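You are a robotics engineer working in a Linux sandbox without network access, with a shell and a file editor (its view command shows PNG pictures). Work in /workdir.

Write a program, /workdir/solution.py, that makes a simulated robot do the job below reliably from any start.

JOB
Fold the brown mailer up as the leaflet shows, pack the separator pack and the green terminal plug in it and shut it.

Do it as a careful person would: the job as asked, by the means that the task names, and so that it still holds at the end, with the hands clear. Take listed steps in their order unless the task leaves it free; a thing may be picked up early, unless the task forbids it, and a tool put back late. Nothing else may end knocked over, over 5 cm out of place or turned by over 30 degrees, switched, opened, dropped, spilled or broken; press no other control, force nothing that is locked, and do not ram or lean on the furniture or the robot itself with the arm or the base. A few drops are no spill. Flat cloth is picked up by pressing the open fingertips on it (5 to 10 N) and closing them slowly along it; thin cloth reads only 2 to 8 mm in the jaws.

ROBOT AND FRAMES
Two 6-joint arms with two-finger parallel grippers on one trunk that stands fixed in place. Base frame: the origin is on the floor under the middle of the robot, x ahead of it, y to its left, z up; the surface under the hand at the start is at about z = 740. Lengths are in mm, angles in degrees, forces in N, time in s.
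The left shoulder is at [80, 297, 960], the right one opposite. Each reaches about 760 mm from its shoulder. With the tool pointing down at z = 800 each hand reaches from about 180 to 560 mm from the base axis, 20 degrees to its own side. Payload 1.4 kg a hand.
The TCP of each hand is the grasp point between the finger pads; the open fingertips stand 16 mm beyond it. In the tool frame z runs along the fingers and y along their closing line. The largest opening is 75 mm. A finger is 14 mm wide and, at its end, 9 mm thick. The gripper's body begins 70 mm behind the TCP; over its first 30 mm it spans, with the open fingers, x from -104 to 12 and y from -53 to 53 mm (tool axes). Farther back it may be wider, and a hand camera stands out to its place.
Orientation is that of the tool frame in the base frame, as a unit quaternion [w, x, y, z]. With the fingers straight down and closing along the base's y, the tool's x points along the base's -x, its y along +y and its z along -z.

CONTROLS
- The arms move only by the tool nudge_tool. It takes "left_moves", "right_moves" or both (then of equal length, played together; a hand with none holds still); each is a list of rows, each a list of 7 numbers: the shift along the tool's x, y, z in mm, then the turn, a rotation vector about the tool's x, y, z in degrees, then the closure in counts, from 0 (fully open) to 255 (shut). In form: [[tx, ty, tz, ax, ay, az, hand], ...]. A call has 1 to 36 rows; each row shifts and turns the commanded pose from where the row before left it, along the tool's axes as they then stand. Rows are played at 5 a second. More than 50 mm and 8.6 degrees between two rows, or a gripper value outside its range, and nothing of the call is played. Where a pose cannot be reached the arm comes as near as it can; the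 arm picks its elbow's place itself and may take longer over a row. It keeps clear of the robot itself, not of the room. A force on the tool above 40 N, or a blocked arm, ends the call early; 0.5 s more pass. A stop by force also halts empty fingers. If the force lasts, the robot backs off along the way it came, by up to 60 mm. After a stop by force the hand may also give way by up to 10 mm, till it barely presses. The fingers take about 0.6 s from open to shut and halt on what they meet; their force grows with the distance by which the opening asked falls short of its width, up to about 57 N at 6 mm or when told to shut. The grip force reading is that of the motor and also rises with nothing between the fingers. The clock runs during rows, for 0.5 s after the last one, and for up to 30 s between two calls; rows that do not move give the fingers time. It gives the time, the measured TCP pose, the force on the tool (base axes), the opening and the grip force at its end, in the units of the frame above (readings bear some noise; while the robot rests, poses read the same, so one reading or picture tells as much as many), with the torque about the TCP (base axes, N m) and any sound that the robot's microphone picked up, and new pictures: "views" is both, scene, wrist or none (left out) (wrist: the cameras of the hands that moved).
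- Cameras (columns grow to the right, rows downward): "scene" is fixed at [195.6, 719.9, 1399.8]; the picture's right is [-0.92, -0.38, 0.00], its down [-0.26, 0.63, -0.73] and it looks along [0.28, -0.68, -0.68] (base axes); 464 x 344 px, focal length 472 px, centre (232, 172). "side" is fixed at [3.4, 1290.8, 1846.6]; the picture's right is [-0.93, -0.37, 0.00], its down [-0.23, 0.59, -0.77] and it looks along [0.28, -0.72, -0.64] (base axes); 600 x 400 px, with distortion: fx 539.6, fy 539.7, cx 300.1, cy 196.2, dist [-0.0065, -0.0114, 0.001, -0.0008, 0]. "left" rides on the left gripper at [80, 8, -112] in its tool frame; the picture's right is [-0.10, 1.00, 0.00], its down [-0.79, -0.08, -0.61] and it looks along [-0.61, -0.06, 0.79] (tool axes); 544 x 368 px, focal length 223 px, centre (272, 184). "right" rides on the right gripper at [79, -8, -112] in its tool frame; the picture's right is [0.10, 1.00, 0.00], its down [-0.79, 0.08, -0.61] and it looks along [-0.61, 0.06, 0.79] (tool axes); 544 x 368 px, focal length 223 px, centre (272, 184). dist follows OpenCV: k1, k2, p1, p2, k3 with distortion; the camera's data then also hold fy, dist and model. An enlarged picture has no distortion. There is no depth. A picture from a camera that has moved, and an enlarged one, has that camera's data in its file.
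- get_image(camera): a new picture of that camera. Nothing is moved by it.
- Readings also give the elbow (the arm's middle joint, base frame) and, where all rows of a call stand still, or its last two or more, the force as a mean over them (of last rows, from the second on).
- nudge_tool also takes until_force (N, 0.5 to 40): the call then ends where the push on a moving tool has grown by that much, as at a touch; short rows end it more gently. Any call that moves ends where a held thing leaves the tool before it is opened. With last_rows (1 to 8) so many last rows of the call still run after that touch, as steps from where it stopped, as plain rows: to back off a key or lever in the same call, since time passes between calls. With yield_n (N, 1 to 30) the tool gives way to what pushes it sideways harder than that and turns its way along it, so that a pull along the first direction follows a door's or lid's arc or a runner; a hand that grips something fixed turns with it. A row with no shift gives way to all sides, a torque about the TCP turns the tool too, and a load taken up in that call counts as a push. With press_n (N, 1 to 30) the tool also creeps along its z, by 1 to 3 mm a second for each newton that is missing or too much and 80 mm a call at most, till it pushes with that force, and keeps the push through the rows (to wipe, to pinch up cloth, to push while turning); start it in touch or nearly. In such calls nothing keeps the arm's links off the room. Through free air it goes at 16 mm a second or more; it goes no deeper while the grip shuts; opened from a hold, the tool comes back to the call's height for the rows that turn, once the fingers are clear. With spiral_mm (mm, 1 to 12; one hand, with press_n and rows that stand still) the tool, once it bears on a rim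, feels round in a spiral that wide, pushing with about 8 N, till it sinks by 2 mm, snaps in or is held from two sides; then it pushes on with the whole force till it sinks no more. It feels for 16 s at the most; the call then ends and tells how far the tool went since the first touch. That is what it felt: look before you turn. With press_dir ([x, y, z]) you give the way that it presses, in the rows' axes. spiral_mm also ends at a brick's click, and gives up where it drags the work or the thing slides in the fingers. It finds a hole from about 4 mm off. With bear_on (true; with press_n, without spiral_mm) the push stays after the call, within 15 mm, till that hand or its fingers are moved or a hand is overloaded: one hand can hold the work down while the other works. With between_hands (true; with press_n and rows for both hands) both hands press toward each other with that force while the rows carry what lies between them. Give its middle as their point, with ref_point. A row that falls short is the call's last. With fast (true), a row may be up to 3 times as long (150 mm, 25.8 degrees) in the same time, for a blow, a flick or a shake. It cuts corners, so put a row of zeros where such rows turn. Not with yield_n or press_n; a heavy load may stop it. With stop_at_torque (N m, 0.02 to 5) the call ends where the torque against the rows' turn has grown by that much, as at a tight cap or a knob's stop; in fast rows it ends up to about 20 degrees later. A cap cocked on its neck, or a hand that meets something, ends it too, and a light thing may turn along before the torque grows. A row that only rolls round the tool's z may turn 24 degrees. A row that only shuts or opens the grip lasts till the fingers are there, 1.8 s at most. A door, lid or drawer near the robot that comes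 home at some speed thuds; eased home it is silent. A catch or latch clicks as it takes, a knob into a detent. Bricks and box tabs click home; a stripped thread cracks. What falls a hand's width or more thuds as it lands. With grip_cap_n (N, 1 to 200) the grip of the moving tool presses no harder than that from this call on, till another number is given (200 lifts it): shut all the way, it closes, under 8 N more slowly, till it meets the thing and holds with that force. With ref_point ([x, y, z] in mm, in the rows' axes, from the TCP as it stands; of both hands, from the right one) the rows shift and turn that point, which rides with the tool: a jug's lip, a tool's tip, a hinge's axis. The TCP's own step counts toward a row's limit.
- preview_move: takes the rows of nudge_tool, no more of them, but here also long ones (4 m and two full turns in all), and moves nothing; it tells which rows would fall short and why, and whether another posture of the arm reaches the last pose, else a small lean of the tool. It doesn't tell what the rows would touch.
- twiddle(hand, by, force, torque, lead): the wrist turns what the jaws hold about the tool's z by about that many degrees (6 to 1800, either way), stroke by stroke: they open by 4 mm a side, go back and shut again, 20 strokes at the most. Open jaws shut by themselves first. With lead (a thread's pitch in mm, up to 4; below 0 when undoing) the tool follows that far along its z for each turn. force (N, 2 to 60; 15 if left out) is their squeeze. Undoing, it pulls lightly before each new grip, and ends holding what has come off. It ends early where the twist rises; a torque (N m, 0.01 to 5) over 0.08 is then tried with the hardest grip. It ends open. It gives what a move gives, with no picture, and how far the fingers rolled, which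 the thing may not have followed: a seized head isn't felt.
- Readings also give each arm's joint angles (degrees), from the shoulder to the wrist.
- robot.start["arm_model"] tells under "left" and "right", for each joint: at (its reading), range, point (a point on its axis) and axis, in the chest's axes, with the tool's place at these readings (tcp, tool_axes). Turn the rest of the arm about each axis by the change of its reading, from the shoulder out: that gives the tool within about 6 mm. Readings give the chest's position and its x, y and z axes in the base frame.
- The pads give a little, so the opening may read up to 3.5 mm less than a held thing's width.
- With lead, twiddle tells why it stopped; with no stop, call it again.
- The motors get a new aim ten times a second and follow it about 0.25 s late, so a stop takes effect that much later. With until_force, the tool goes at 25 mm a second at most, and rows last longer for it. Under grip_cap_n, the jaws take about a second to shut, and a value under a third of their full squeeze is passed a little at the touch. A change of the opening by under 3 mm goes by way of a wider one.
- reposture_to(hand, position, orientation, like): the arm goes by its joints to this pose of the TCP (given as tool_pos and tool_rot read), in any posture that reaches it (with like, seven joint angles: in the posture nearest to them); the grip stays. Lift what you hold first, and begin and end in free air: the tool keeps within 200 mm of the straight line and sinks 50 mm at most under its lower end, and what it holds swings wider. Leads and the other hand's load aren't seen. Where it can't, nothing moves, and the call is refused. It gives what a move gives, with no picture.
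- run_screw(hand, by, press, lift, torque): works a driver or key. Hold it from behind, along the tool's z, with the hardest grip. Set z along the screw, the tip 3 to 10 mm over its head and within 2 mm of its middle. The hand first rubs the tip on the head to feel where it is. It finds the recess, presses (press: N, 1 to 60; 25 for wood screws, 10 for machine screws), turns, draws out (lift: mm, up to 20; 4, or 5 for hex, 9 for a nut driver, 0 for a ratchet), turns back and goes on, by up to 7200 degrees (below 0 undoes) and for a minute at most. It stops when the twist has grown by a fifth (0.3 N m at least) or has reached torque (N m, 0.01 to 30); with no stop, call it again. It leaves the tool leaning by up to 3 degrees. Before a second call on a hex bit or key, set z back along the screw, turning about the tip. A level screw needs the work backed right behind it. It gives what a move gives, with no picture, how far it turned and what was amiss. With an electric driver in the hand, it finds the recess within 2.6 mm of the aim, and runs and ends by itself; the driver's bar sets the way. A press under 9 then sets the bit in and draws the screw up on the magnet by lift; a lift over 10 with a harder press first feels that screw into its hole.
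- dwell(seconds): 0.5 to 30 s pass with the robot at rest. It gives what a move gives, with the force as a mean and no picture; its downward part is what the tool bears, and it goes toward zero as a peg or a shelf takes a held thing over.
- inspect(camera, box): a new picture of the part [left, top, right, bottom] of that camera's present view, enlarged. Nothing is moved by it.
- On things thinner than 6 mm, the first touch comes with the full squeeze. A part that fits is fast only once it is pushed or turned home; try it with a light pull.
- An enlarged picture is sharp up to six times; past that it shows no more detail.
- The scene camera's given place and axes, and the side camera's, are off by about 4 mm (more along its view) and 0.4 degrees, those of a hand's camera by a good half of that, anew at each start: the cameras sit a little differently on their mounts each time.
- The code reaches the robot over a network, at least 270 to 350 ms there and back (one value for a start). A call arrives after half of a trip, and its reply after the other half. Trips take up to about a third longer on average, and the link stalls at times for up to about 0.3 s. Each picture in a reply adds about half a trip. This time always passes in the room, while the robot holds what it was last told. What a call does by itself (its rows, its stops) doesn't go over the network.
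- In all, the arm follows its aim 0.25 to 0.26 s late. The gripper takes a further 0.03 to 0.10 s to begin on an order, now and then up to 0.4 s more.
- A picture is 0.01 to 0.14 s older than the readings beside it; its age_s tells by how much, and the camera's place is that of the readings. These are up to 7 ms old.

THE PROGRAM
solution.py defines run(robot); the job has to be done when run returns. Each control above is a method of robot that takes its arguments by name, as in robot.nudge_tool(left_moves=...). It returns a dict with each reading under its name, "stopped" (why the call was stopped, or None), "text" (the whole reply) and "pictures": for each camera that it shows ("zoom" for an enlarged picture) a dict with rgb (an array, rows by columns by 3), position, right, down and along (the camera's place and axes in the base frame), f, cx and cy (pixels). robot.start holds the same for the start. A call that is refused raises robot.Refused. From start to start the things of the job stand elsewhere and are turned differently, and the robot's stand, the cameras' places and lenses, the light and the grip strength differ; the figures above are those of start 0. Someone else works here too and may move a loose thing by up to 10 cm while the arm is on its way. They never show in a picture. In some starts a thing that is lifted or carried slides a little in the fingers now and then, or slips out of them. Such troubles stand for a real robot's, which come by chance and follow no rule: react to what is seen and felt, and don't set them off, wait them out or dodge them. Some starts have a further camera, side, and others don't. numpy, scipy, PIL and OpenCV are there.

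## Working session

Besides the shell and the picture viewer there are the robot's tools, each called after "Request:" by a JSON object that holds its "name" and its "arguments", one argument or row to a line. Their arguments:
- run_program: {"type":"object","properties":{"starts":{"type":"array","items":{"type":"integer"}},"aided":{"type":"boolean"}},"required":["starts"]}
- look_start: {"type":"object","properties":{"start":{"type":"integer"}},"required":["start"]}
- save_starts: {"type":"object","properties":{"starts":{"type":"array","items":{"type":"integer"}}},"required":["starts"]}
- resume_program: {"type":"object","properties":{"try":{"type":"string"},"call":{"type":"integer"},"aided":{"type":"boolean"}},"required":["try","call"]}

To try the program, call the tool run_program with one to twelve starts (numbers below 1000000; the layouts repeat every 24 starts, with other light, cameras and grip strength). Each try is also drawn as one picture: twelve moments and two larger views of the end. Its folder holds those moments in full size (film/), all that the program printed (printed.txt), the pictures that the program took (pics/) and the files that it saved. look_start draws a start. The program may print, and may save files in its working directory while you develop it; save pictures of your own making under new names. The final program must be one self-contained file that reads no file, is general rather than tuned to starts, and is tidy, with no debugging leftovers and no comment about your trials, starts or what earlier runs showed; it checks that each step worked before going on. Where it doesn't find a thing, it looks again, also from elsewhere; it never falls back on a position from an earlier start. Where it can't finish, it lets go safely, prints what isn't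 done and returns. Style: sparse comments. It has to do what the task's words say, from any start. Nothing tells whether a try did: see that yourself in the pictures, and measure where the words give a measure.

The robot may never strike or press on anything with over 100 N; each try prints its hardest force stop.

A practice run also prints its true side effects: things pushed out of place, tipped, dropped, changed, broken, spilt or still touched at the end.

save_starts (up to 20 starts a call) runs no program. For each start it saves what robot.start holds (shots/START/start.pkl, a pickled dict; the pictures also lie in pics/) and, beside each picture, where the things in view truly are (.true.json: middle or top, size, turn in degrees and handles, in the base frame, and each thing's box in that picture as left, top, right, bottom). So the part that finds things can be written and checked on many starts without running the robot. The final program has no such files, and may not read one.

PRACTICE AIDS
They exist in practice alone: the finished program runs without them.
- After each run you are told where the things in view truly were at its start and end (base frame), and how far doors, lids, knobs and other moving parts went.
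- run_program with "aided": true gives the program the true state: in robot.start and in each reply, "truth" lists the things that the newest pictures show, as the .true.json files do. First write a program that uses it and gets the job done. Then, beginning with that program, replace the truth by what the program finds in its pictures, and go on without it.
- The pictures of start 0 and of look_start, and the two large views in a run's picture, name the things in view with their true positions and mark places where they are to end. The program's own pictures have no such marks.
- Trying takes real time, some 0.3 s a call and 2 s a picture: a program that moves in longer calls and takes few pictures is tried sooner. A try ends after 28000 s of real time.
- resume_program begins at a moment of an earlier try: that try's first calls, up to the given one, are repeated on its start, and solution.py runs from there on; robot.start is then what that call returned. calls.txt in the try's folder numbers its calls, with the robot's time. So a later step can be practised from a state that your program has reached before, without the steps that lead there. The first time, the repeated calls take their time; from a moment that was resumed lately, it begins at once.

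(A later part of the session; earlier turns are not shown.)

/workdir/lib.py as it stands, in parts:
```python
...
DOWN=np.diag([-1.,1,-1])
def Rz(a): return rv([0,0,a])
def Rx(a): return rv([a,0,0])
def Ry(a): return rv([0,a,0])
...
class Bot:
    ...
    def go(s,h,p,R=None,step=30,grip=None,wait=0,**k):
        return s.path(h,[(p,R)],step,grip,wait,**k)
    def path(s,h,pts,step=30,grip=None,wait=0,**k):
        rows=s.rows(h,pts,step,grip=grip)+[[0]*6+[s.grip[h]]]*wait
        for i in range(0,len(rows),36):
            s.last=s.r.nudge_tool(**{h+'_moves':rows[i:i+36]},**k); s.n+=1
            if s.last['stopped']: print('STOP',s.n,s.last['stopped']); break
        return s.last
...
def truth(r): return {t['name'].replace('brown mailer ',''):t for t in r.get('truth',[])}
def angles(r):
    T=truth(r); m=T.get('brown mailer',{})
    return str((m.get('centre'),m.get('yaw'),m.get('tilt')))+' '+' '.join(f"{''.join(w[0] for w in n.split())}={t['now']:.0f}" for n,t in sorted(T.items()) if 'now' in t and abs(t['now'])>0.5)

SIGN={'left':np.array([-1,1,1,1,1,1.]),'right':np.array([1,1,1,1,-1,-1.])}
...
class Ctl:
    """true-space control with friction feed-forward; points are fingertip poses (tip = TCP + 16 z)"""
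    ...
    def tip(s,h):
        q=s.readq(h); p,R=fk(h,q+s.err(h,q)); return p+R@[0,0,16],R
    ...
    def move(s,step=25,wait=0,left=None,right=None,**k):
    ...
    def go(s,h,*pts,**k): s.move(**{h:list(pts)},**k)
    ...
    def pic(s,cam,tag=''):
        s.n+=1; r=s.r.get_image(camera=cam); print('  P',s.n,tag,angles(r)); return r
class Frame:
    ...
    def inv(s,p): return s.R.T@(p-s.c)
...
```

View /workdir/view/a.png

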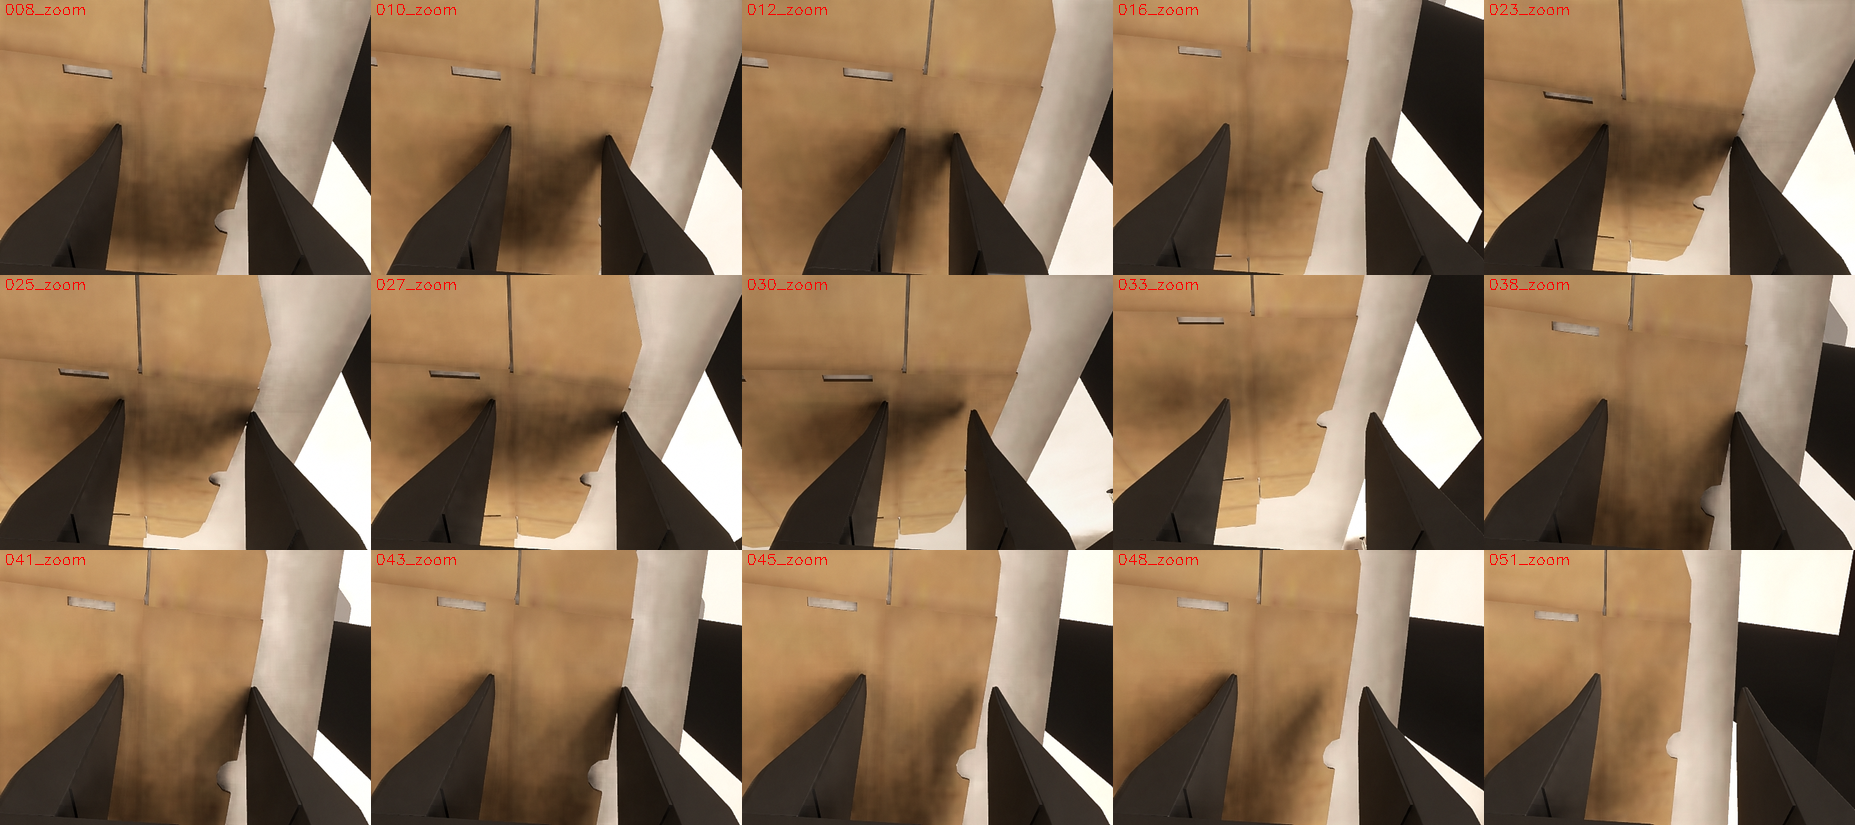

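```bash
cd /workdir && ls -la . tools runs && cat lib.py && cat solution.py
```

```text
.:
total 80
drwxr-xr-x  9 agent agent  4096 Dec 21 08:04 .
drwxr-xr-x 22 root  root   4096 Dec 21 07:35 ..
drwxr-xr-x  2 agent agent  4096 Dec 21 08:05 __pycache__
-rw-r--r--  1 agent agent  9152 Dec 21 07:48 cal22.pkl
-rw-r--r--  1 agent agent   388 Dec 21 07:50 cal22_left.pkl
-rw-r--r--  1 agent agent   388 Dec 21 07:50 cal22_right.pkl
-rw-r--r--  1 agent agent  2320 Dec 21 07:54 hand.py
-rw-r--r--  1 agent agent 10061 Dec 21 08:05 lib.py
drwxr-xr-x  2 agent agent  4096 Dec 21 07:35 pics
drwxr-xr-x 13 agent agent  4096 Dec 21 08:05 runs
drwxr-xr-x 26 agent agent  4096 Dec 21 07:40 shots
-rw-r--r--  1 agent agent  1652 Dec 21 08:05 solution.py
drwxr-xr-x  3 agent agent  4096 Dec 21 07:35 start0
drwxr-xr-x  2 agent agent  4096 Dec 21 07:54 tools
drwxr-xr-x  2 agent agent  4096 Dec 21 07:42 view

runs:
total 52
drwxr-xr-x 13 agent agent 4096 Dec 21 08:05 .
drwxr-xr-x  9 agent agent 4096 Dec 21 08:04 ..
drwxr-xr-x  4 agent agent 4096 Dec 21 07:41 003_start7
drwxr-xr-x  4 agent agent 4096 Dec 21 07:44 004_start0
drwxr-xr-x  4 agent agent 4096 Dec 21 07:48 005_start22
drwxr-xr-x  4 agent agent 4096 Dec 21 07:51 006_start22
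drwxr-xr-x  4 agent agent 4096 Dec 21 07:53 007_start22
drwxr-xr-x  4 agent agent 4096 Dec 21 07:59 008_start22
drwxr-xr-x  4 agent agent 4096 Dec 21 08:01 009_start22
drwxr-xr-x  4 agent agent 4096 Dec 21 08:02 010_start22
drwxr-xr-x  4 agent agent 4096 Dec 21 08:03 011_start22
drwxr-xr-x  4 agent agent 4096 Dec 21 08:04 012_start22
drwxr-xr-x  4 agent agent 4096 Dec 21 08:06 013_start22

tools:
total 44
drwxr-xr-x 2 agent agent 4096 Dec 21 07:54 .
drwxr-xr-x 9 agent agent 4096 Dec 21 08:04 ..
-rw-r--r-- 1 agent agent 1021 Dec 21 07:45 armchk.py
-rw-r--r-- 1 agent agent 3428 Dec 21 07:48 calib0.py
-rw-r--r-- 1 agent agent 1549 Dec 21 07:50 calib1.py
-rw-r--r-- 1 agent agent 1552 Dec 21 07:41 geo.py
-rwxr-xr-x 1 agent agent  261 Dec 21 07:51 last.sh
-rw-r--r-- 1 agent agent  498 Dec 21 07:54 marg.py
-rw-r--r-- 1 agent agent  510 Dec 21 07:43 mont.py
-rw-r--r-- 1 agent agent  511 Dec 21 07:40 sheet.py
-rw-r--r-- 1 agent agent  790 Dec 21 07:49 stiff.py
import numpy as np, json
from scipy.spatial.transform import Rotation as Rot
np.set_printoptions(precision=1,suppress=True,linewidth=200)
def rv(v): return Rot.from_rotvec(np.radians(v)).as_matrix()
def logr(R): return np.degrees(Rot.from_matrix(R).as_rotvec())
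def quat(q): return Rot.from_quat([q[1],q[2],q[3],q[0]]).as_matrix()
def toquat(R):
    q=Rot.from_matrix(R).as_quat(); return [q[3],q[0],q[1],q[2]]
DOWN=np.diag([-1.,1,-1])
def Rz(a): return rv([0,0,a])
def Rx(a): return rv([a,0,0])
def Ry(a): return rv([0,a,0])
def unit(v): v=np.asarray(v,float); return v/np.linalg.norm(v)
def project(pic,P):
    d=np.asarray(P,float)-pic['position']; z=d@pic['along']
    return np.stack([d@pic['right']/z*pic['f']+pic['cx'],d@pic['down']/z*pic['f']+pic['cy']],-1)
class Bot:
    def __init__(s,robot):
        s.r=robot; s.last=robot.start; s.cmd={}; s.grip={}; s.n=0
        for h in ('left','right'):
            s.cmd[h]=s.pose(h); s.grip[h]=int(np.clip(255*(1-s.last[h+'_grip_width']/75),0,255))
    def pose(s,h): return np.array(s.last[h+'_tool_pos']),quat(s.last[h+'_tool_rot'])
    def rows(s,h,pts,step,ang=8,grip=None):
        p,R=s.cmd[h]; out=[]; g=s.grip[h] if grip is None else grip
        for q,Q in pts:
            q=np.array(q,float); Q=R if Q is None else Q
            w=logr(R.T@Q); n=int(max(1,np.ceil(np.linalg.norm(q-p)/step),np.ceil(np.linalg.norm(w)/ang)))
            d=(q-p)/n
            for i in range(n):
                out.append([*map(float,R.T@d),*map(float,w/n),g]); R=R@rv(w/n)
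            p=q
        s.cmd[h]=(p,R); s.grip[h]=g
        return out
    def go(s,h,p,R=None,step=30,grip=None,wait=0,**k):
        return s.path(h,[(p,R)],step,grip,wait,**k)
    def path(s,h,pts,step=30,grip=None,wait=0,**k):
        rows=s.rows(h,pts,step,grip=grip)+[[0]*6+[s.grip[h]]]*wait
        for i in range(0,len(rows),36):
            s.last=s.r.nudge_tool(**{h+'_moves':rows[i:i+36]},**k); s.n+=1
            if s.last['stopped']: print('STOP',s.n,s.last['stopped']); break
        return s.last
    def show(s,h,tag=''):
        p,R=s.pose(h); c,C=s.cmd[h]
        print(s.n,tag,h[0],'t',s.last['time_s'],'p',p,'p-c',p-c,'dR',logr(R@C.T),'F',np.array(s.last[h+'_force']),'w',s.last[h+'_grip_width'],'q',np.array(s.last[h+'_joint angles'])[[0,1,3,4,5,6]].round())
    def zoom(s,P,r,cam='scene'):
        pic=s.r.start['pictures'][cam] if cam not in getattr(s,'cams',{}) else s.cams[cam]
        c=project(pic,P); k=r*pic['f']/((np.array(P)-pic['position'])@pic['along']); H,W=pic['rgb'].shape[:2]
        kx=k*W/H; x=np.clip(c[0],kx,W-kx); y=np.clip(c[1],k,H-k)
        s.n+=1
        return s.r.inspect(camera=cam,box=[int(max(0,x-kx)),int(max(0,y-k)),int(min(W,x+kx)),int(min(H,y+k))])
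def truth(r): return {t['name'].replace('brown mailer ',''):t for t in r.get('truth',[])}
def angles(r):
    T=truth(r); m=T.get('brown mailer',{})
    return str((m.get('centre'),m.get('yaw'),m.get('tilt')))+' '+' '.join(f"{''.join(w[0] for w in n.split())}={t['now']:.0f}" for n,t in sorted(T.items()) if 'now' in t and abs(t['now'])>0.5)

SIGN={'left':np.array([-1,1,1,1,1,1.]),'right':np.array([1,1,1,1,-1,-1.])}
QZ=np.array([0,0,90,90,90,0.])
LO=np.array([-148,-88,2,-88,2,-118.]); HI=np.array([173,118,175,88,178,118.])
AX=np.array([[0,0,1],[0,1,0],[0,1,0],[0,1,0],[1,0,0],[0,0,1.]])
PT=np.array([[0,0,0],[20,0,960],[20,0,1224],[265,0,1284],[265,0,1210],[265,0,1210.]])
TCP0=np.array([221,0,1043.7])
FOOT={'left':np.array([60,300,0.]),'right':np.array([60,-300,0.])}
def fk(h,q,full=False):
    a=(np.asarray(q)-QZ)*SIGN[h]; R=np.eye(3); t=FOOT[h].copy(); ps=[];ax=[]
    for i in range(6):
        ps.append(R@PT[i]+t); ax.append(R@AX[i]*SIGN[h][i])
        Q=rv(AX[i]*a[i]); t=t+R@(PT[i]-Q@PT[i]); R=R@Q
    if full: return R@TCP0+t,R@DOWN,np.array(ps),np.array(ax)
    return R@TCP0+t,R@DOWN
def ik(h,p,R):
    G=R@DOWN; W=np.asarray(p)-FOOT[h]+G@(PT[4]-TCP0)
    a1=np.degrees(np.arctan2(W[1],W[0])); M=Rz(-a1)@G
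    b,a5,a6=Rot.from_matrix(M).as_euler('YXZ',degrees=True)
    r=np.hypot(W[0],W[1])+74*np.sin(np.radians(b))-20; z=W[2]+74*np.cos(np.radians(b))-960
    L1,L2=264,np.hypot(245,60); c=(r*r+z*z-L1*L1-L2*L2)/(2*L1*L2)
    e=np.arccos(np.clip(c,-1,1))
    a2=np.degrees(np.arctan2(r,z)-np.arctan2(L2*np.sin(e),L1+L2*np.cos(e)))
    a3=np.degrees(e-np.arctan2(245,60))
    q=np.array([a1,a2,a3,b-a2-a3,a5,a6])*SIGN[h]+QZ
    return q,min((q-LO).min(),(HI-q).min(),np.degrees(e)-12 if c<1 else -12-100*(c-1))
def joints(r,h): return np.array(r[h+'_joint angles'])[[0,1,3,4,5,6]]

def grav(h,q):
    p,R,ps,ax=fk(h,q,True)
    pts=[((ps[1]+ps[2])/2,1.3,2),((ps[2]+ps[3])/2,1.0,3),((ps[3]+ps[4])/2,.45,4),(ps[4]+R@[0,0,20],.4,5),(p+R@[-35,0,-95],.7,6)]
    tau=np.zeros(6)
    for c,m,n in pts:
        for j in range(n): tau[j]+=ax[j]@np.cross(c-ps[j],[0,0,-9.81*m])/1000
    return tau
KP=np.array([80,80,80,10,10,10.])
FRIC=np.array([.32,1.1,.55,.6,.7,.47])
class Ctl:
    """true-space control with friction feed-forward; points are fingertip poses (tip = TCP + 16 z)"""
    def __init__(s,robot,cal,cmd=None):
        s.r=robot; s.last=robot.start; s.cal=cal; s.cmd={}; s.grip={}; s.aim={}; s.side={}; s.F={}; s.q={}
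        for h in SIGN:
            s.cmd[h]=(np.array(s.last[h+'_tool_pos']),quat(s.last[h+'_tool_rot']))
            s.grip[h]=int(np.clip(255*(1-s.last[h+'_grip_width']/75),0,255)); s.aim[h]=s.tip(h); s.side[h]=np.zeros(6); s.F[h]=np.zeros(3); s.q[h]=s.readq(h)
        s.snaps=[]; s.n=0; s.ff={h:1 for h in SIGN}
    def state(s): return dict(cmd=dict(s.cmd),grip=dict(s.grip),aim=dict(s.aim),side=dict(s.side),F=dict(s.F),q=dict(s.q),last={k:v for k,v in s.last.items() if k!='pictures'})
    def mark(s,name):
        import pickle; pickle.dump(s.state(),open(f'mark_{name}.pkl','wb')); print('MARK',name,'call',s.n)
    def err(s,h,q):
        x=s.cal[h]; return x[:6]+x[12:18]*grav(h,q)+x[24:30]*(q-[40,30,100,35,90,0])/57.3
    def readq(s,h): return ik(h,np.array(s.last[h+'_tool_pos']),quat(s.last[h+'_tool_rot']))[0]
    def tip(s,h):
        q=s.readq(h); p,R=fk(h,q+s.err(h,q)); return p+R@[0,0,16],R
    def rows(s,h,poses):
        out=[]; p,R=s.cmd[h]
        for P,Q,g,F in poses:
            qt,m=ik(h,P-Q@[0,0,16],Q); q=qt-s.err(h,qt); q=qt-s.err(h,q)
            s.side[h]=np.clip(s.side[h]+(q-s.q[h])/.25,-1,1); s.q[h]=q
            _,_,ps,ax=fk(h,qt,True)
            qc=q+s.ff[h]*s.side[h]*FRIC+np.degrees(np.einsum('ij,ij->i',ax,np.cross(P-ps,F))/1000/KP)
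            if m<0 or (qc>HI-1).any() or (qc<LO+1).any(): print('LIMIT',h,P,qc,m)
            p2,R2=fk(h,np.clip(qc,LO+1.5,HI-1.5))
            out.append([*map(float,R.T@(p2-p)),*map(float,logr(R.T@R2)),int(g)]); p,R=p2,R2
        s.cmd[h]=(p,R); return out
    def lerp(s,h,pts,step,ang=6.):
        p,R=s.aim[h]; g=s.grip[h]; F=s.F[h]; out=[]
        for pt in pts:
            P=np.array(pt[0],float) if pt[0] is not None else p; Q=pt[1] if len(pt)>1 and pt[1] is not None else R
            G=pt[2] if len(pt)>2 and pt[2] is not None else g; F2=np.array(pt[3],float) if len(pt)>3 else np.zeros(3)
            w=logr(R.T@Q); n=int(max(1,np.ceil(np.linalg.norm(P-p)/step),np.ceil(np.linalg.norm(w)/ang),np.ceil(np.linalg.norm(F2-F)/4)))
            for i in range(1,n+1): t=i/n; out.append((p+(P-p)*t,R@rv(w*t),G,F+(F2-F)*t))
            p,R,g,F=P,Q,G,F2
        s.aim[h]=(p,R); s.grip[h]=g; s.F[h]=F
        return out
    def move(s,step=25,wait=0,left=None,right=None,**k):
        seq={h:s.lerp(h,pts,step) for h,pts in (('left',left),('right',right)) if pts is not None}
        n=max(map(len,seq.values()))+wait
        rows={h+'_moves':s.rows(h,v+[v[-1]]*(n-len(v))) for h,v in seq.items()}
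        for i in range(0,n,36):
            s.last=s.r.nudge_tool(**{a:v[i:i+36] for a,v in rows.items()},**k); s.n+=1
            if s.last['stopped']: print('STOP',s.n,s.last['stopped']); break
        extra=[l for l in s.last['text'].split('\n') if not l.startswith(('left','right','time','chest'))]
        if extra: print('   >>',extra)
    def go(s,h,*pts,**k): s.move(**{h:list(pts)},**k)
    def show(s,h,tag='',B=None):
        p,R=s.tip(h); c,C=s.aim[h]; T=np.eye(3) if B is None else B.R.T
        print(tag,h[0],'t',s.last['time_s'],'p',p if B is None else B.inv(p),'e',T@(p-c),'dR',T@logr(R@C.T),'F',T@np.array(s.last[h+'_force']),'w',s.last[h+'_grip_width'])
    def zoom(s,P,r,cam='scene',tag=''):
        if not hasattr(s,'cams'):
            import pickle; s.cams=pickle.load(open(f'/workdir/shots/{s.start}/start.pkl','rb'))['pictures']
        pic=s.cams[cam]
        c=project(pic,P); k=r*pic['f']/((np.array(P)-pic['position'])@pic['along']); H,W=pic['rgb'].shape[:2]
        kx=k*W/H; x=np.clip(c[0],kx,W-kx); y=np.clip(c[1],k,H-k); s.n+=1
        r=s.r.inspect(camera=cam,box=[int(max(0,x-kx)),int(max(0,y-k)),int(min(W,x+kx)),int(min(H,y+k))])
        print('  Z',s.n,tag,angles(r)); return r
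    def pic(s,cam,tag=''):
        s.n+=1; r=s.r.get_image(camera=cam); print('  P',s.n,tag,angles(r)); return r
class Frame:
    def __init__(s,c,yaw): s.c=np.array([c[0],c[1],740.]); s.R=Rz(yaw); s.yaw=yaw
    def __call__(s,*p): return s.c+s.R@np.array(p if len(p)==3 else p[0],float)
    def inv(s,p): return s.R.T@(p-s.c)
    def hand(s,cam,lean=0,toward=0):
        """cam: azimuth (box frame) of the camera side; the body leans by lean toward azimuth toward"""
        return s.R@Rz(toward)@Ry(lean)@Rz(cam-toward+180)@DOWN
def _raw(s,h,qs,**k):
    p,R=s.cmd[h]; out=[]
    for q in qs:
        p2,R2=fk(h,q); out.append([*map(float,R.T@(p2-p)),*map(float,logr(R.T@R2)),int(s.grip[h])]); p,R=p2,R2
    s.cmd[h]=(p,R); s.last=s.r.nudge_tool(**{h+'_moves':out},**k); s.n+=1
Ctl.raw=_raw

def _settle(s,h,tol=1.5,n=4,w=(1,1,1)):
    for i in range(n):
        e=s.tip(h)[0]-s.aim[h][0]
        if np.linalg.norm(e*w)<tol: break
        q=s.readq(h); qc=ik(h,*s.cmd[h])[0]; d=s.q[h]-q; on=np.abs(d)>.17
        s.raw(h,[np.where(on,s.q[h]+np.sign(d)*np.maximum(FRIC,np.sign(d)*(qc-q)-np.abs(d)+.2),q+.5*(qc-q))])
        s.side[h]=np.where(on,np.sign(d),s.side[h])
    return i
Ctl.settle=_settle
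import sys,time,pickle; sys.path.insert(0,'/workdir')
from lib import *
def run(robot):
    c=Ctl(robot,{h:pickle.load(open(f'/workdir/cal22_{h}.pkl','rb')) for h in SIGN}); c.start=22
    B=Frame([365,-53.3],-98.0); h='right'
    c.move(left=[(B(-220,0,150),)])
    for lean,cap,u in ((0,3,45),(20,5,55),(-15,0,40)):
        def H(a): return B.R@Rx(-a)@Ry(lean)@Rz(180)@DOWN
        sg=np.sign((H(0)@[0,1,0])@(B.R@[0,-1,0])); tx=5*np.sign(lean)
        def R(u,v,z,a,w,g,F=(0,0,0)): return (B(u,v,z)-H(a)@[tx,-sg*w/2,0],H(a),g,B.R@np.array(F,float))
        def show(t):
            p,Q=c.tip('right'); w=c.last['right_grip_width']
            print(t,B.inv(p+Q@[tx,sg*w/2,0]),B.inv(p+Q@[tx,-sg*w/2,0]),B.R.T@c.last['right_force'],w,c.last['right_grip_force'])
        def z(): c.n+=1; r=robot.inspect(camera='right',box=[120,60,420,260]); print(angles(r)); return r
        c.ff[h]=1
        c.go(h,R(u,-42,40,-1.3,75,0),R(u,-42,7,-1.3,75,0),step=15,wait=1,grip_cap_n=200); show('hover'); print(c.settle(h)); show('settled')
        c.ff[h]=0
        c.go(h,R(u,-42,2,-1.3,75,0,(0,0,-14)),wait=1); show('down')
        if cap: g=255; c.go(h,R(u,-42,2,-1.3,72,g,(0,0,-14)),wait=8,grip_cap_n=cap)
        else: g=24; c.go(h,R(u,-42,2,-1.3,70,g,(0,0,-14)),wait=4)
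        show('shut'); z()
        w=c.last['right_grip_width']
        for a in (2,5,10,20):
            c.go(h,*[R(u,-42,2,a-k,w,g,(0,0,-14)) for k in (2,1,0)],wait=1); show(a); r=z()
            if c.last['right_grip_width']<50: break
        c.go(h,R(u,-42,2,a,75,0,(0,0,-12)),wait=4); c.go(h,R(u,-42,40,a,75,0)); r=z()
        m=truth(r)['brown mailer']; B=Frame(m['centre'],m['yaw'])
```

View /workdir/start0/pics/000_scene.png

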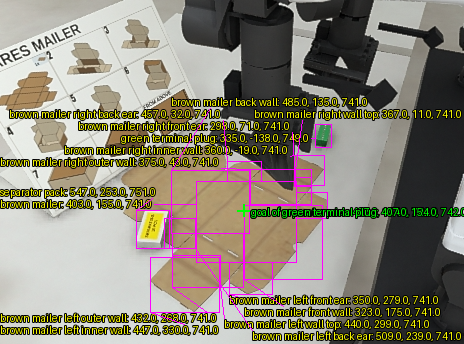

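```bash
cd /workdir && cat > solution.py <<'E'
import sys,time,pickle; sys.path.insert(0,'/workdir')
from lib import *
def run(robot):
    c=Ctl(robot,{h:pickle.load(open(f'/workdir/cal22_{h}.pkl','rb')) for h in SIGN}); c.start=22
    B=Frame([365,-53.3],-98.0); h='right'
    c.move(left=[(B(-220,0,150),)])
    for lean,cap,u in ((20,5,50),(20,10,45),(20,18,55),(35,8,50)):
        def H(a): return B.R@Rx(-a)@Ry(lean)@Rz(180)@DOWN
        sg=np.sign((H(0)@[0,1,0])@(B.R@[0,-1,0])); tx=5*np.sign(lean)
        def R(u,v,z,a,w,g,F=(0,0,0)): return (B(u,v,z)-H(a)@[tx,-sg*w/2,0],H(a),g,B.R@np.array(F,float))
        def show(t):
            p,Q=c.tip('right'); w=c.last['right_grip_width']
            print(t,B.inv(p+Q@[tx,sg*w/2,0]),B.inv(p+Q@[tx,-sg*w/2,0]),B.R.T@c.last['right_force'],w,c.last['right_grip_force'],angles(c.last))
        def z(): c.n+=1; r=robot.inspect(camera='right',box=[120,60,420,260]); print(angles(r)); return r
        c.ff[h]=1
        c.go(h,R(u,-42,40,-1.3,75,0),R(u,-42,7,-1.3,75,0),step=15,wait=1,grip_cap_n=200); c.settle(h)
        c.ff[h]=0
        c.go(h,R(u,-42,2,-1.3,75,0,(0,0,-14)),wait=1)
        g=255; c.go(h,R(u,-42,2,-1.3,72,g,(0,0,-14)),wait=5,grip_cap_n=cap)
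        show('shut')
        w=c.last['right_grip_width']; a=40
        c.go(h,*[R(u,-42,2,k,w-k*.07,g,(0,0,-14)) for k in (5,10,16,22,28,34,40)],views='wrist'); show(a)
        held=c.last['right_grip_width']>50
        c.go(h,R(u,-42,2,a,75,0,(0,0,-12)),wait=4); c.go(h,R(u,-42,40,a,75,0)); r=c.pic('scene')
        m=truth(r)['brown mailer']; B=Frame(m['centre'],m['yaw'])
        if truth(r)['front wall']['now']>4: break
    for i in range(2): robot.dwell(seconds=15); c.pic('scene')
E
```

```text
(no output)
```

Request:
{"name": "run_program", "arguments": {
  "starts": [22],
  "aided": true
}}

```text
start 22: the program ran to its end; ended at 73 s after 25 calls; force stops 0; side effects: none; picture: runs/014_start22/film.png
truly, at the start (base frame, mm): brown mailer middle [365.0, -53.0, 741.0], turned -98.0 degrees; separator pack middle [488.0, 231.0, 749.0], turned 111.0 degrees; brown mailer inside top [369.0, -54.0, 742.0], turned -98.0 degrees; green terminal plug middle [605.0, -225.0, 749.0], turned -74.0 degrees; brown mailer left front ear middle [298.0, 64.0, 741.0], turned to -0.0 degrees (shut 90.0, open 0.0); brown mailer left wall top middle [385.0, 94.0, 741.0], turned to 0.0 degrees (shut 90.0, open 0.0); brown mailer left outer wall middle [381.0, 62.0, 741.0], turned to -0.0 degrees (shut 90.0, open 0.0); brown mailer left inner wall middle [389.0, 125.0, 741.0], turned to 0.0 degrees (shut 90.0, open 0.0); brown mailer front wall middle [283.0, -42.0, 741.0], turned to 0.0 degrees (shut 90.0, open 0.0); brown mailer left back ear middle [461.0, 42.0, 741.0], turned to 0.0 degrees (shut 90.0, open 0.0); brown mailer back wall middle [448.0, -64.0, 741.0], turned to -0.0 degrees (shut 90.0, open 0.0); brown mailer left lid wing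 middle [544.0, 23.0, 741.0], turned to 0.0 degrees (shut 90.0, open 0.0); brown mailer right front ear middle [269.0, -148.0, 741.0], turned to -0.0 degrees (shut 90.0, open 0.0); brown mailer right outer wall middle [349.0, -168.0, 741.0], turned to -0.0 degrees (shut 90.0, open 0.0); brown mailer lid middle [529.0, -76.0, 741.0], turned to -0.0 degrees (shut 90.0, open 0.0); brown mailer right inner wall middle [340.0, -231.0, 741.0], turned to 0.0 degrees (shut 90.0, open 0.0)
truly, at the end (base frame, mm): brown mailer middle [363.0, -53.0, 741.0], turned -98.0 degrees; separator pack middle [488.0, 231.0, 749.0], turned 111.0 degrees; brown mailer inside top [367.0, -53.0, 742.0], turned -98.0 degrees; green terminal plug middle [605.0, -225.0, 749.0], turned -74.0 degrees; brown mailer front wall middle [281.0, -41.0, 745.0], turned to 6.9 degrees (shut 90.0, open 0.0); brown mailer right front ear middle [267.0, -146.0, 744.0], turned to 0.0 degrees (shut 90.0, open 0.0); brown mailer right outer wall middle [347.0, -167.0, 741.0], turned to 0.0 degrees (shut 90.0, open 0.0); brown mailer right wall top middle [342.0, -199.0, 741.0], turned to 0.0 degrees (shut 90.0, open 0.0); brown mailer right inner wall middle [337.0, -231.0, 741.0], turned to 0.0 degrees (shut 90.0, open 0.0); brown mailer right back ear middle [429.0, -170.0, 741.0], turned to 0.0 degrees (shut 90.0, open 0.0); brown mailer back wall middle [446.0, -65.0, 741.0], turned to -0.0 degrees (shut 90.0, open 0.0); brown mailer left inner wall middle [390.0, 125.0, 741.0], turned to -0.0 degrees (shut 90.0, open 0.0); brown mailer left front ear middle [298.0, 65.0, 744.0], turned to -0.0 degrees (shut 90.0, open 0.0); brown mailer left wall top middle [385.0, 94.0, 741.0], turned to -0.0 degrees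 (shut 90.0, open 0.0); brown mailer left outer wall middle [380.0, 62.0, 741.0], turned to 0.2 degrees (shut 90.0, open 0.0); brown mailer left back ear middle [460.0, 41.0, 741.0], turned to 0.1 degrees (shut 90.0, open 0.0)
truly, parts that move: brown mailer left front ear turns from 90 (shut) to 0 (open) degrees: -0 at the start, -0 to -0 on the way, -0 at the end; brown mailer left wall top turns from 90 (shut) to 0 (open) degrees: 0 at the start, 0 to 0 on the way, -0 at the end; brown mailer left outer wall turns from 90 (shut) to 0 (open) degrees: -0 at the start, -0 to 0.3 on the way, 0.2 at the end; brown mailer left inner wall turns from 90 (shut) to 0 (open) degrees: 0 at the start, 0 to 0 on the way, -0 at the end; brown mailer front wall turns from 90 (shut) to 0 (open) degrees: 0 at the start, 0 to 6.9 on the way, 6.9 at the end; brown mailer left back ear turns from 90 (shut) to 0 (open) degrees: 0 at the start, 0 to 0.1 on the way, 0.1 at the end; brown mailer back wall turns from 90 (shut) to 0 (open) degrees: -0 at the start, -0 to -0 on the way, -0 at the end; brown mailer left lid wing turns from 90 (shut) to 0 (open) degrees: 0 at the start, 0 to 0 on the way, 0 at the end
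shut [  55.3 -114.    -0.2] [ 55.4 -50.1   1. ] [ 1.4 -3.3 14.7] 64.0 8.8 ([364.0, -53.0, 741.0], -98.0, 0) 
40 [ 57.6 -64.9  12.8] [ 57.5 -46.1  -0.7] [ 1.3 -4.5  9.3] 23.2 0.0 ([363.0, -53.0, 741.0], -98.0, 0) fw=1
  P 12  ([363.0, -53.0, 741.0], -98.0, 0) fw=1
shut [  49.3 -114.    -0.4] [ 49.4 -47.    1.1] [ 0.5 -0.7 12.1] 67.0 6.9 ([363.0, -53.0, 741.0], -98.0, 0) fw=1
40 [ 51.9 -75.9  23.4] [ 52.  -42.7  -1.1] [ 2.4 -3.9 11. ] 41.3 0.1 ([363.0, -53.0, 741.0], -98.0, 0) fw=7
  P 21  ([363.0, -53.0, 741.0], -98.0, 0) fw=7
  P 22  ([363.0, -53.0, 741.0], -98.0, 0) fw=7
  P 23  ([363.0, -53.0, 741.0], -98.0, 0) fw=7
```

```bash
cd /workdir && cat runs/014_start22/calls.txt | cut -c1-220 | head -12; cat hand.py; cat tools/calib0.py tools/calib1.py
```

```text
1 1.7 s nudge_tool
2 9.2 s nudge_tool
3 10.2 s nudge_tool
4 11.2 s nudge_tool
5 12.2 s nudge_tool
6 13.2 s nudge_tool
7 14.9 s nudge_tool
8 17.0 s nudge_tool
9 20.3 s nudge_tool
10 22.3 s nudge_tool
11 23.7 s nudge_tool
12 23.9 s get_image
from lib import *
from scipy.spatial import cKDTree, ConvexHull
def boxv(x,y,z): return np.array([(a,b,c) for a in x for b in y for c in z],float)
def cylv(c,ax,r,l0,l1,n=12):
    ax=unit(ax); u=unit(np.cross(ax,[.3,.5,.8])); v=np.cross(ax,u)
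    return np.array([c+ax*l+r*(u*np.cos(a)+v*np.sin(a)) for l in (l0,l1) for a in np.arange(n)*2*np.pi/n])
def finger_parts():
    tip=np.array([(6,0,16),(-5,0,16),(6,4,16),(-5,4,16),(8,0,-10),(-27,0,-10),(8,9,-10),(-27,8,-10)],float)
    mid=np.array([(8,0,-10),(-27,0,-10),(8,9,-10),(-27,8,-10),(10,0,-45),(-58,0,-45),(10,26,-45),(-58,14,-45)],float)
    top=np.array([(10,0,-45),(-58,0,-45),(10,26,-45),(-58,14,-45),(11,0,-68),(-92,0,-60),(-92,0,-68),(11,32,-58),(11,32,-68),(-92,18,-60),(-92,18,-68)],float)
    return [tip,mid,top]
def hand_parts(h,w):
    P={}
    for s in (1,-1):
        for i,f in enumerate(finger_parts()): P[f'f{i}{"+-"[s<0]}']=(f+[0,w/2,0])*[1,s,1]
    P['body']=boxv((-104,12),(-53,53),(-100,-70)); P['motor']=cylv(np.array([-44.,0,0]),[0,0,1],29,-195,-100)
    P['lug']=boxv((-102,-72),(-16,16),(-125,-100))
    cy=8 if h=='left' else -8
    P['cam']=boxv((-13,13),(-13,13),(-24,0))@Ry(-37.6).T+[80,cy,-112]; P['stick']=boxv((-5,80),(cy-4,cy+4),(-128,-120))
    return P
def surf(V,step=5):
    out=[]
    for t in V[ConvexHull(V).simplices]:
        n=int(max(np.linalg.norm(t-np.roll(t,1,0),axis=1))/step)+1
        i,j=np.mgrid[:n+1,:n+1]; m=i+j<=n; a,b=i[m]/n,j[m]/n
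        out.append(t[0]+a[:,None]*(t[1]-t[0])+b[:,None]*(t[2]-t[0]))
    out=np.vstack(out); return out[np.unique(np.round(out/(step*.6)),axis=0,return_index=True)[1]]
_c={}
def cloud(h,p,R,w=0,arm=True):
    if (h,w) not in _c:
        P=hand_parts(h,w); S={k:surf(v) for k,v in P.items()}; _c[h,w]=np.vstack(list(S.values())),np.concatenate([[k]*len(v) for k,v in S.items()])
    X,L=_c[h,w]; X=X@R.T+p
    if arm:
        q=ik(h,p,R)[0]; _,_,ps,ax=fk(h,q,True); a5=ax[4]*SIGN[h][4]
        for n,V in (('j5',cylv(ps[4],a5,30,28,75)),('j4',cylv(ps[3],ax[3],32,-35,35)),('l4',cylv(ps[4]+a5*50,ps[3]-ps[4],28,0,85)),('fore',cylv(ps[3],ps[2]+unit(np.cross(ps[3]-ps[2],ax[3]))*60-ps[3],28,0,250))):
            S=surf(V,9); X=np.vstack([X,S]); L=np.r_[L,[n]*len(S)]
    return X,L
def gap(A,B):
    d,i=cKDTree(A[0]).query(B[0]); j=np.argmin(d); return d[j],A[1][i[j]],B[1][j]
import sys,pickle,cv2; sys.path.insert(0,'/workdir')
from lib import *
from PIL import Image
from scipy.optimize import least_squares
from scipy.ndimage import map_coordinates
half=[(0,-102),(5.5,-103.5),(9.5,-107.5),(11,-113),(83.4,-113),(83.4,-111.3),(108,-109.7),(132.7,-96),(132.7,-59),(129,-55.3),(129,-54),(145.9,-54),(145.9,-51.3),(208.8,-48.8),(208.8,48.8),(145.9,51.3),(145.9,54),(129,54),(129,55.3),(132.7,59),(132.7,96),(108,109.7),(83.4,111.3),(84,115),(95,120),(103,126),(112,135),(121,146),(129.4,159),(129.4,194.5),(77.8,212.5),(77.8,218),(73.5,218),(73.5,249),(71.5,258.5),(66.5,266),(59,270.5),(51,272),(0,272)]
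poly=np.array(half+[(-x,y) for x,y in half[-2:0:-1]])
pts=[];tan=[]
for a,b in zip(poly,np.roll(poly,-1,0)):
    L=np.linalg.norm(b-a)
    if L<7: continue
    for t in np.linspace(0,1,int(L/4)+2)[1:-1]:
        p=a+(b-a)*t
        if abs(p[0])>200 and 15<abs(p[1])<41: continue
        pts.append([*p,0]); tan.append([*(b-a)/L,0])
pts=np.array(pts);tan=np.array(tan)
def fit(pic,c,yaw,dbg=None):
    rgb=pic['rgb'].astype(float); ch=(rgb[...,0]-rgb[...,2])/(rgb.sum(2)+20); lum=rgb.mean(2)
    P=pts@Rz(yaw).T+c; Tn=tan@Rz(yaw).T
    C0=np.array([pic['right'],pic['down'],pic['along']]).T
    def cam(x):
        C=rv(x[3:6])@C0; return dict(position=pic['position']+x[:3],right=C[:,0],down=C[:,1],along=C[:,2],f=pic['f'],cx=pic['cx'],cy=pic['cy'])
    x=np.zeros(6); H,W=ch.shape
    for rad in (30,20,12,6,4,3):
        k=cam(x); u=project(k,P); t=project(k,P+Tn)-u; t/=np.linalg.norm(t,axis=1)[:,None]; n=np.stack([-t[:,1],t[:,0]],1)
        s=np.arange(-rad-2,rad+2.1,.5); S=u[:,None]+n[:,None]*s[None,:,None]-.5
        v=map_coordinates(ch,[S[...,1],S[...,0]],order=1,mode='nearest'); l=map_coordinates(lum,[S[...,1],S[...,0]],order=1,mode='nearest')
        g=v[:,:-6]-v[:,6:]; g=np.where((l[:,6:]>l[:,:-6]),g,0)
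        j=np.argmax(g-0.0005*np.abs(s[3:-3]),1); ar=np.arange(len(j))
        ok=(g[ar,j]>.07)&(u[:,0]>3)&(u[:,0]<W-3)&(u[:,1]>3)&(u[:,1]<H-3)&((P-k['position'])@k['along']>20)
        gl=np.diff(l,axis=1); idx=np.clip(j[:,None]+np.arange(-1,7)[None],0,gl.shape[1]-1); w=np.maximum(gl[ar[:,None],idx],0)**2+1e-9
        off=(w*(s[idx]+.25)).sum(1)/w.sum(1)
        m=(u+n*off[:,None])[ok]
        f=lambda x: np.r_[((project(cam(x),P[ok])-m)*n[ok]).sum(1),x[:3]*.03,x[3:]*.03]
        r=least_squares(f,x,loss='cauchy',f_scale=rad/6); x=r.x
    if dbg is not None:
        im=cv2.resize(pic['rgb'],None,fx=2,fy=2)
        for p in project(cam(x),P[ok]): cv2.circle(im,tuple(np.round(p*2).astype(int)),1,(255,0,0),-1)
        dbg.append(im)
    return cam(x),x,ok.sum(),np.median(np.abs(r.fun[:-6]))
if __name__=='__main__':
  log=pickle.load(open('runs/005_start22/log.pkl','rb')); out=[];dbg=[]
  for i,(h,kind,P,R,r) in enumerate(log):
    if kind!='pic': continue
    pic=r['pictures'][h]; rd=log[i-1][4]
    k,x,n,res=fit(pic,np.array([365,-53.3,741.5]),-98.0,dbg)
    p=np.array(rd[h+'_tool_pos']); Rr=quat(rd[h+'_tool_rot']); q=joints(rd,h)
    D=rv(x[3:]); tip=p+Rr@[0,0,16]; tt=D@(tip-pic['position'])+k['position']
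    qt=ik(h,D@(p-pic['position'])+k['position'],D@Rr)[0]
    print(h,q.round(),'n',n,f'{res:.2f}','dcam',x[:3],'rot',x[3:],'dtip',tt-tip,'dq',qt-ik(h,p,Rr)[0])
    out.append((h,q,p,Rr,pic['position'],x))
  pickle.dump(out,open('cal22.pkl','wb'))
  Image.fromarray(np.vstack([np.hstack([dbg[0],dbg[5]]),np.hstack([dbg[13],dbg[16]])])).save('view/a.png')
import sys,pickle; sys.path.insert(0,'/workdir')
from lib import *
from scipy.optimize import least_squares
np.set_printoptions(precision=2)
D=pickle.load(open('cal22.pkl','rb'))
log=pickle.load(open('runs/005_start22/log.pkl','rb'))
cmds=[(h,P,R) for h,k,P,R,r in log if k=='pic']
def grav(h,q):
    p,R,ps,ax=fk(h,q,True)
    pts=[((ps[1]+ps[2])/2,1.3,2),((ps[2]+ps[3])/2,1.0,3),((ps[3]+ps[4])/2,.45,4),(ps[4]+R@[0,0,20],.4,5),(p+R@[-35,0,-95],.7,6)]
    tau=np.zeros(6)
    for c,m,n in pts:
        for j in range(n): tau[j]+=ax[j]@np.cross(c-ps[j],[0,0,-9.81*m])/1000
    return tau
for h in ('left','right'):
  d=[(x,c) for x,c in zip(D,cmds) if x[0]==h]
  for mode in (3,):
    def res(x,show=False):
        out=[]
        for (_,q,p,R,cp,e),(_,P,Rc) in d:
            q=ik(h,p,R)[0]; qc=ik(h,P,Rc)[0]; tau=grav(h,q)
            qt=q+x[:6]
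            if mode>=1: qt=qt+x[12:18]*tau
            if mode>=2: qt=qt+x[18:24]*np.tanh((qc-q)/.3)
            if mode==3: qt=qt+x[24:30]*(q-[40,30,100,35,90,0])/57.3
            p2,R2=fk(h,qt); cl=R.T@(cp-p)
            Rm=rv(e[3:])@R@rv(x[9:12]).T; pm=cp+e[:3]-Rm@(cl+x[6:9])
            out.append(np.r_[(pm+Rm@[0,0,16]-p2-R2@[0,0,16]),logr(Rm@R2.T)*3])
        if show: return np.array(out)
        return np.r_[np.ravel(out),x[:6]/3,x[6:9]/2,x[9:12]/.25,x[12:18]/1,x[18:24]/.5,x[24:30]/2]
    r=least_squares(res,np.zeros(30)); x=r.x; o=res(x,True)
    print(h,mode,'off',x[:6],'cam',x[6:12],'flex',x[12:18],'back',x[18:],'rms',o.std(0))
  print(o)
  pickle.dump(x,open(f'cal22_{h}.pkl','wb'))
```

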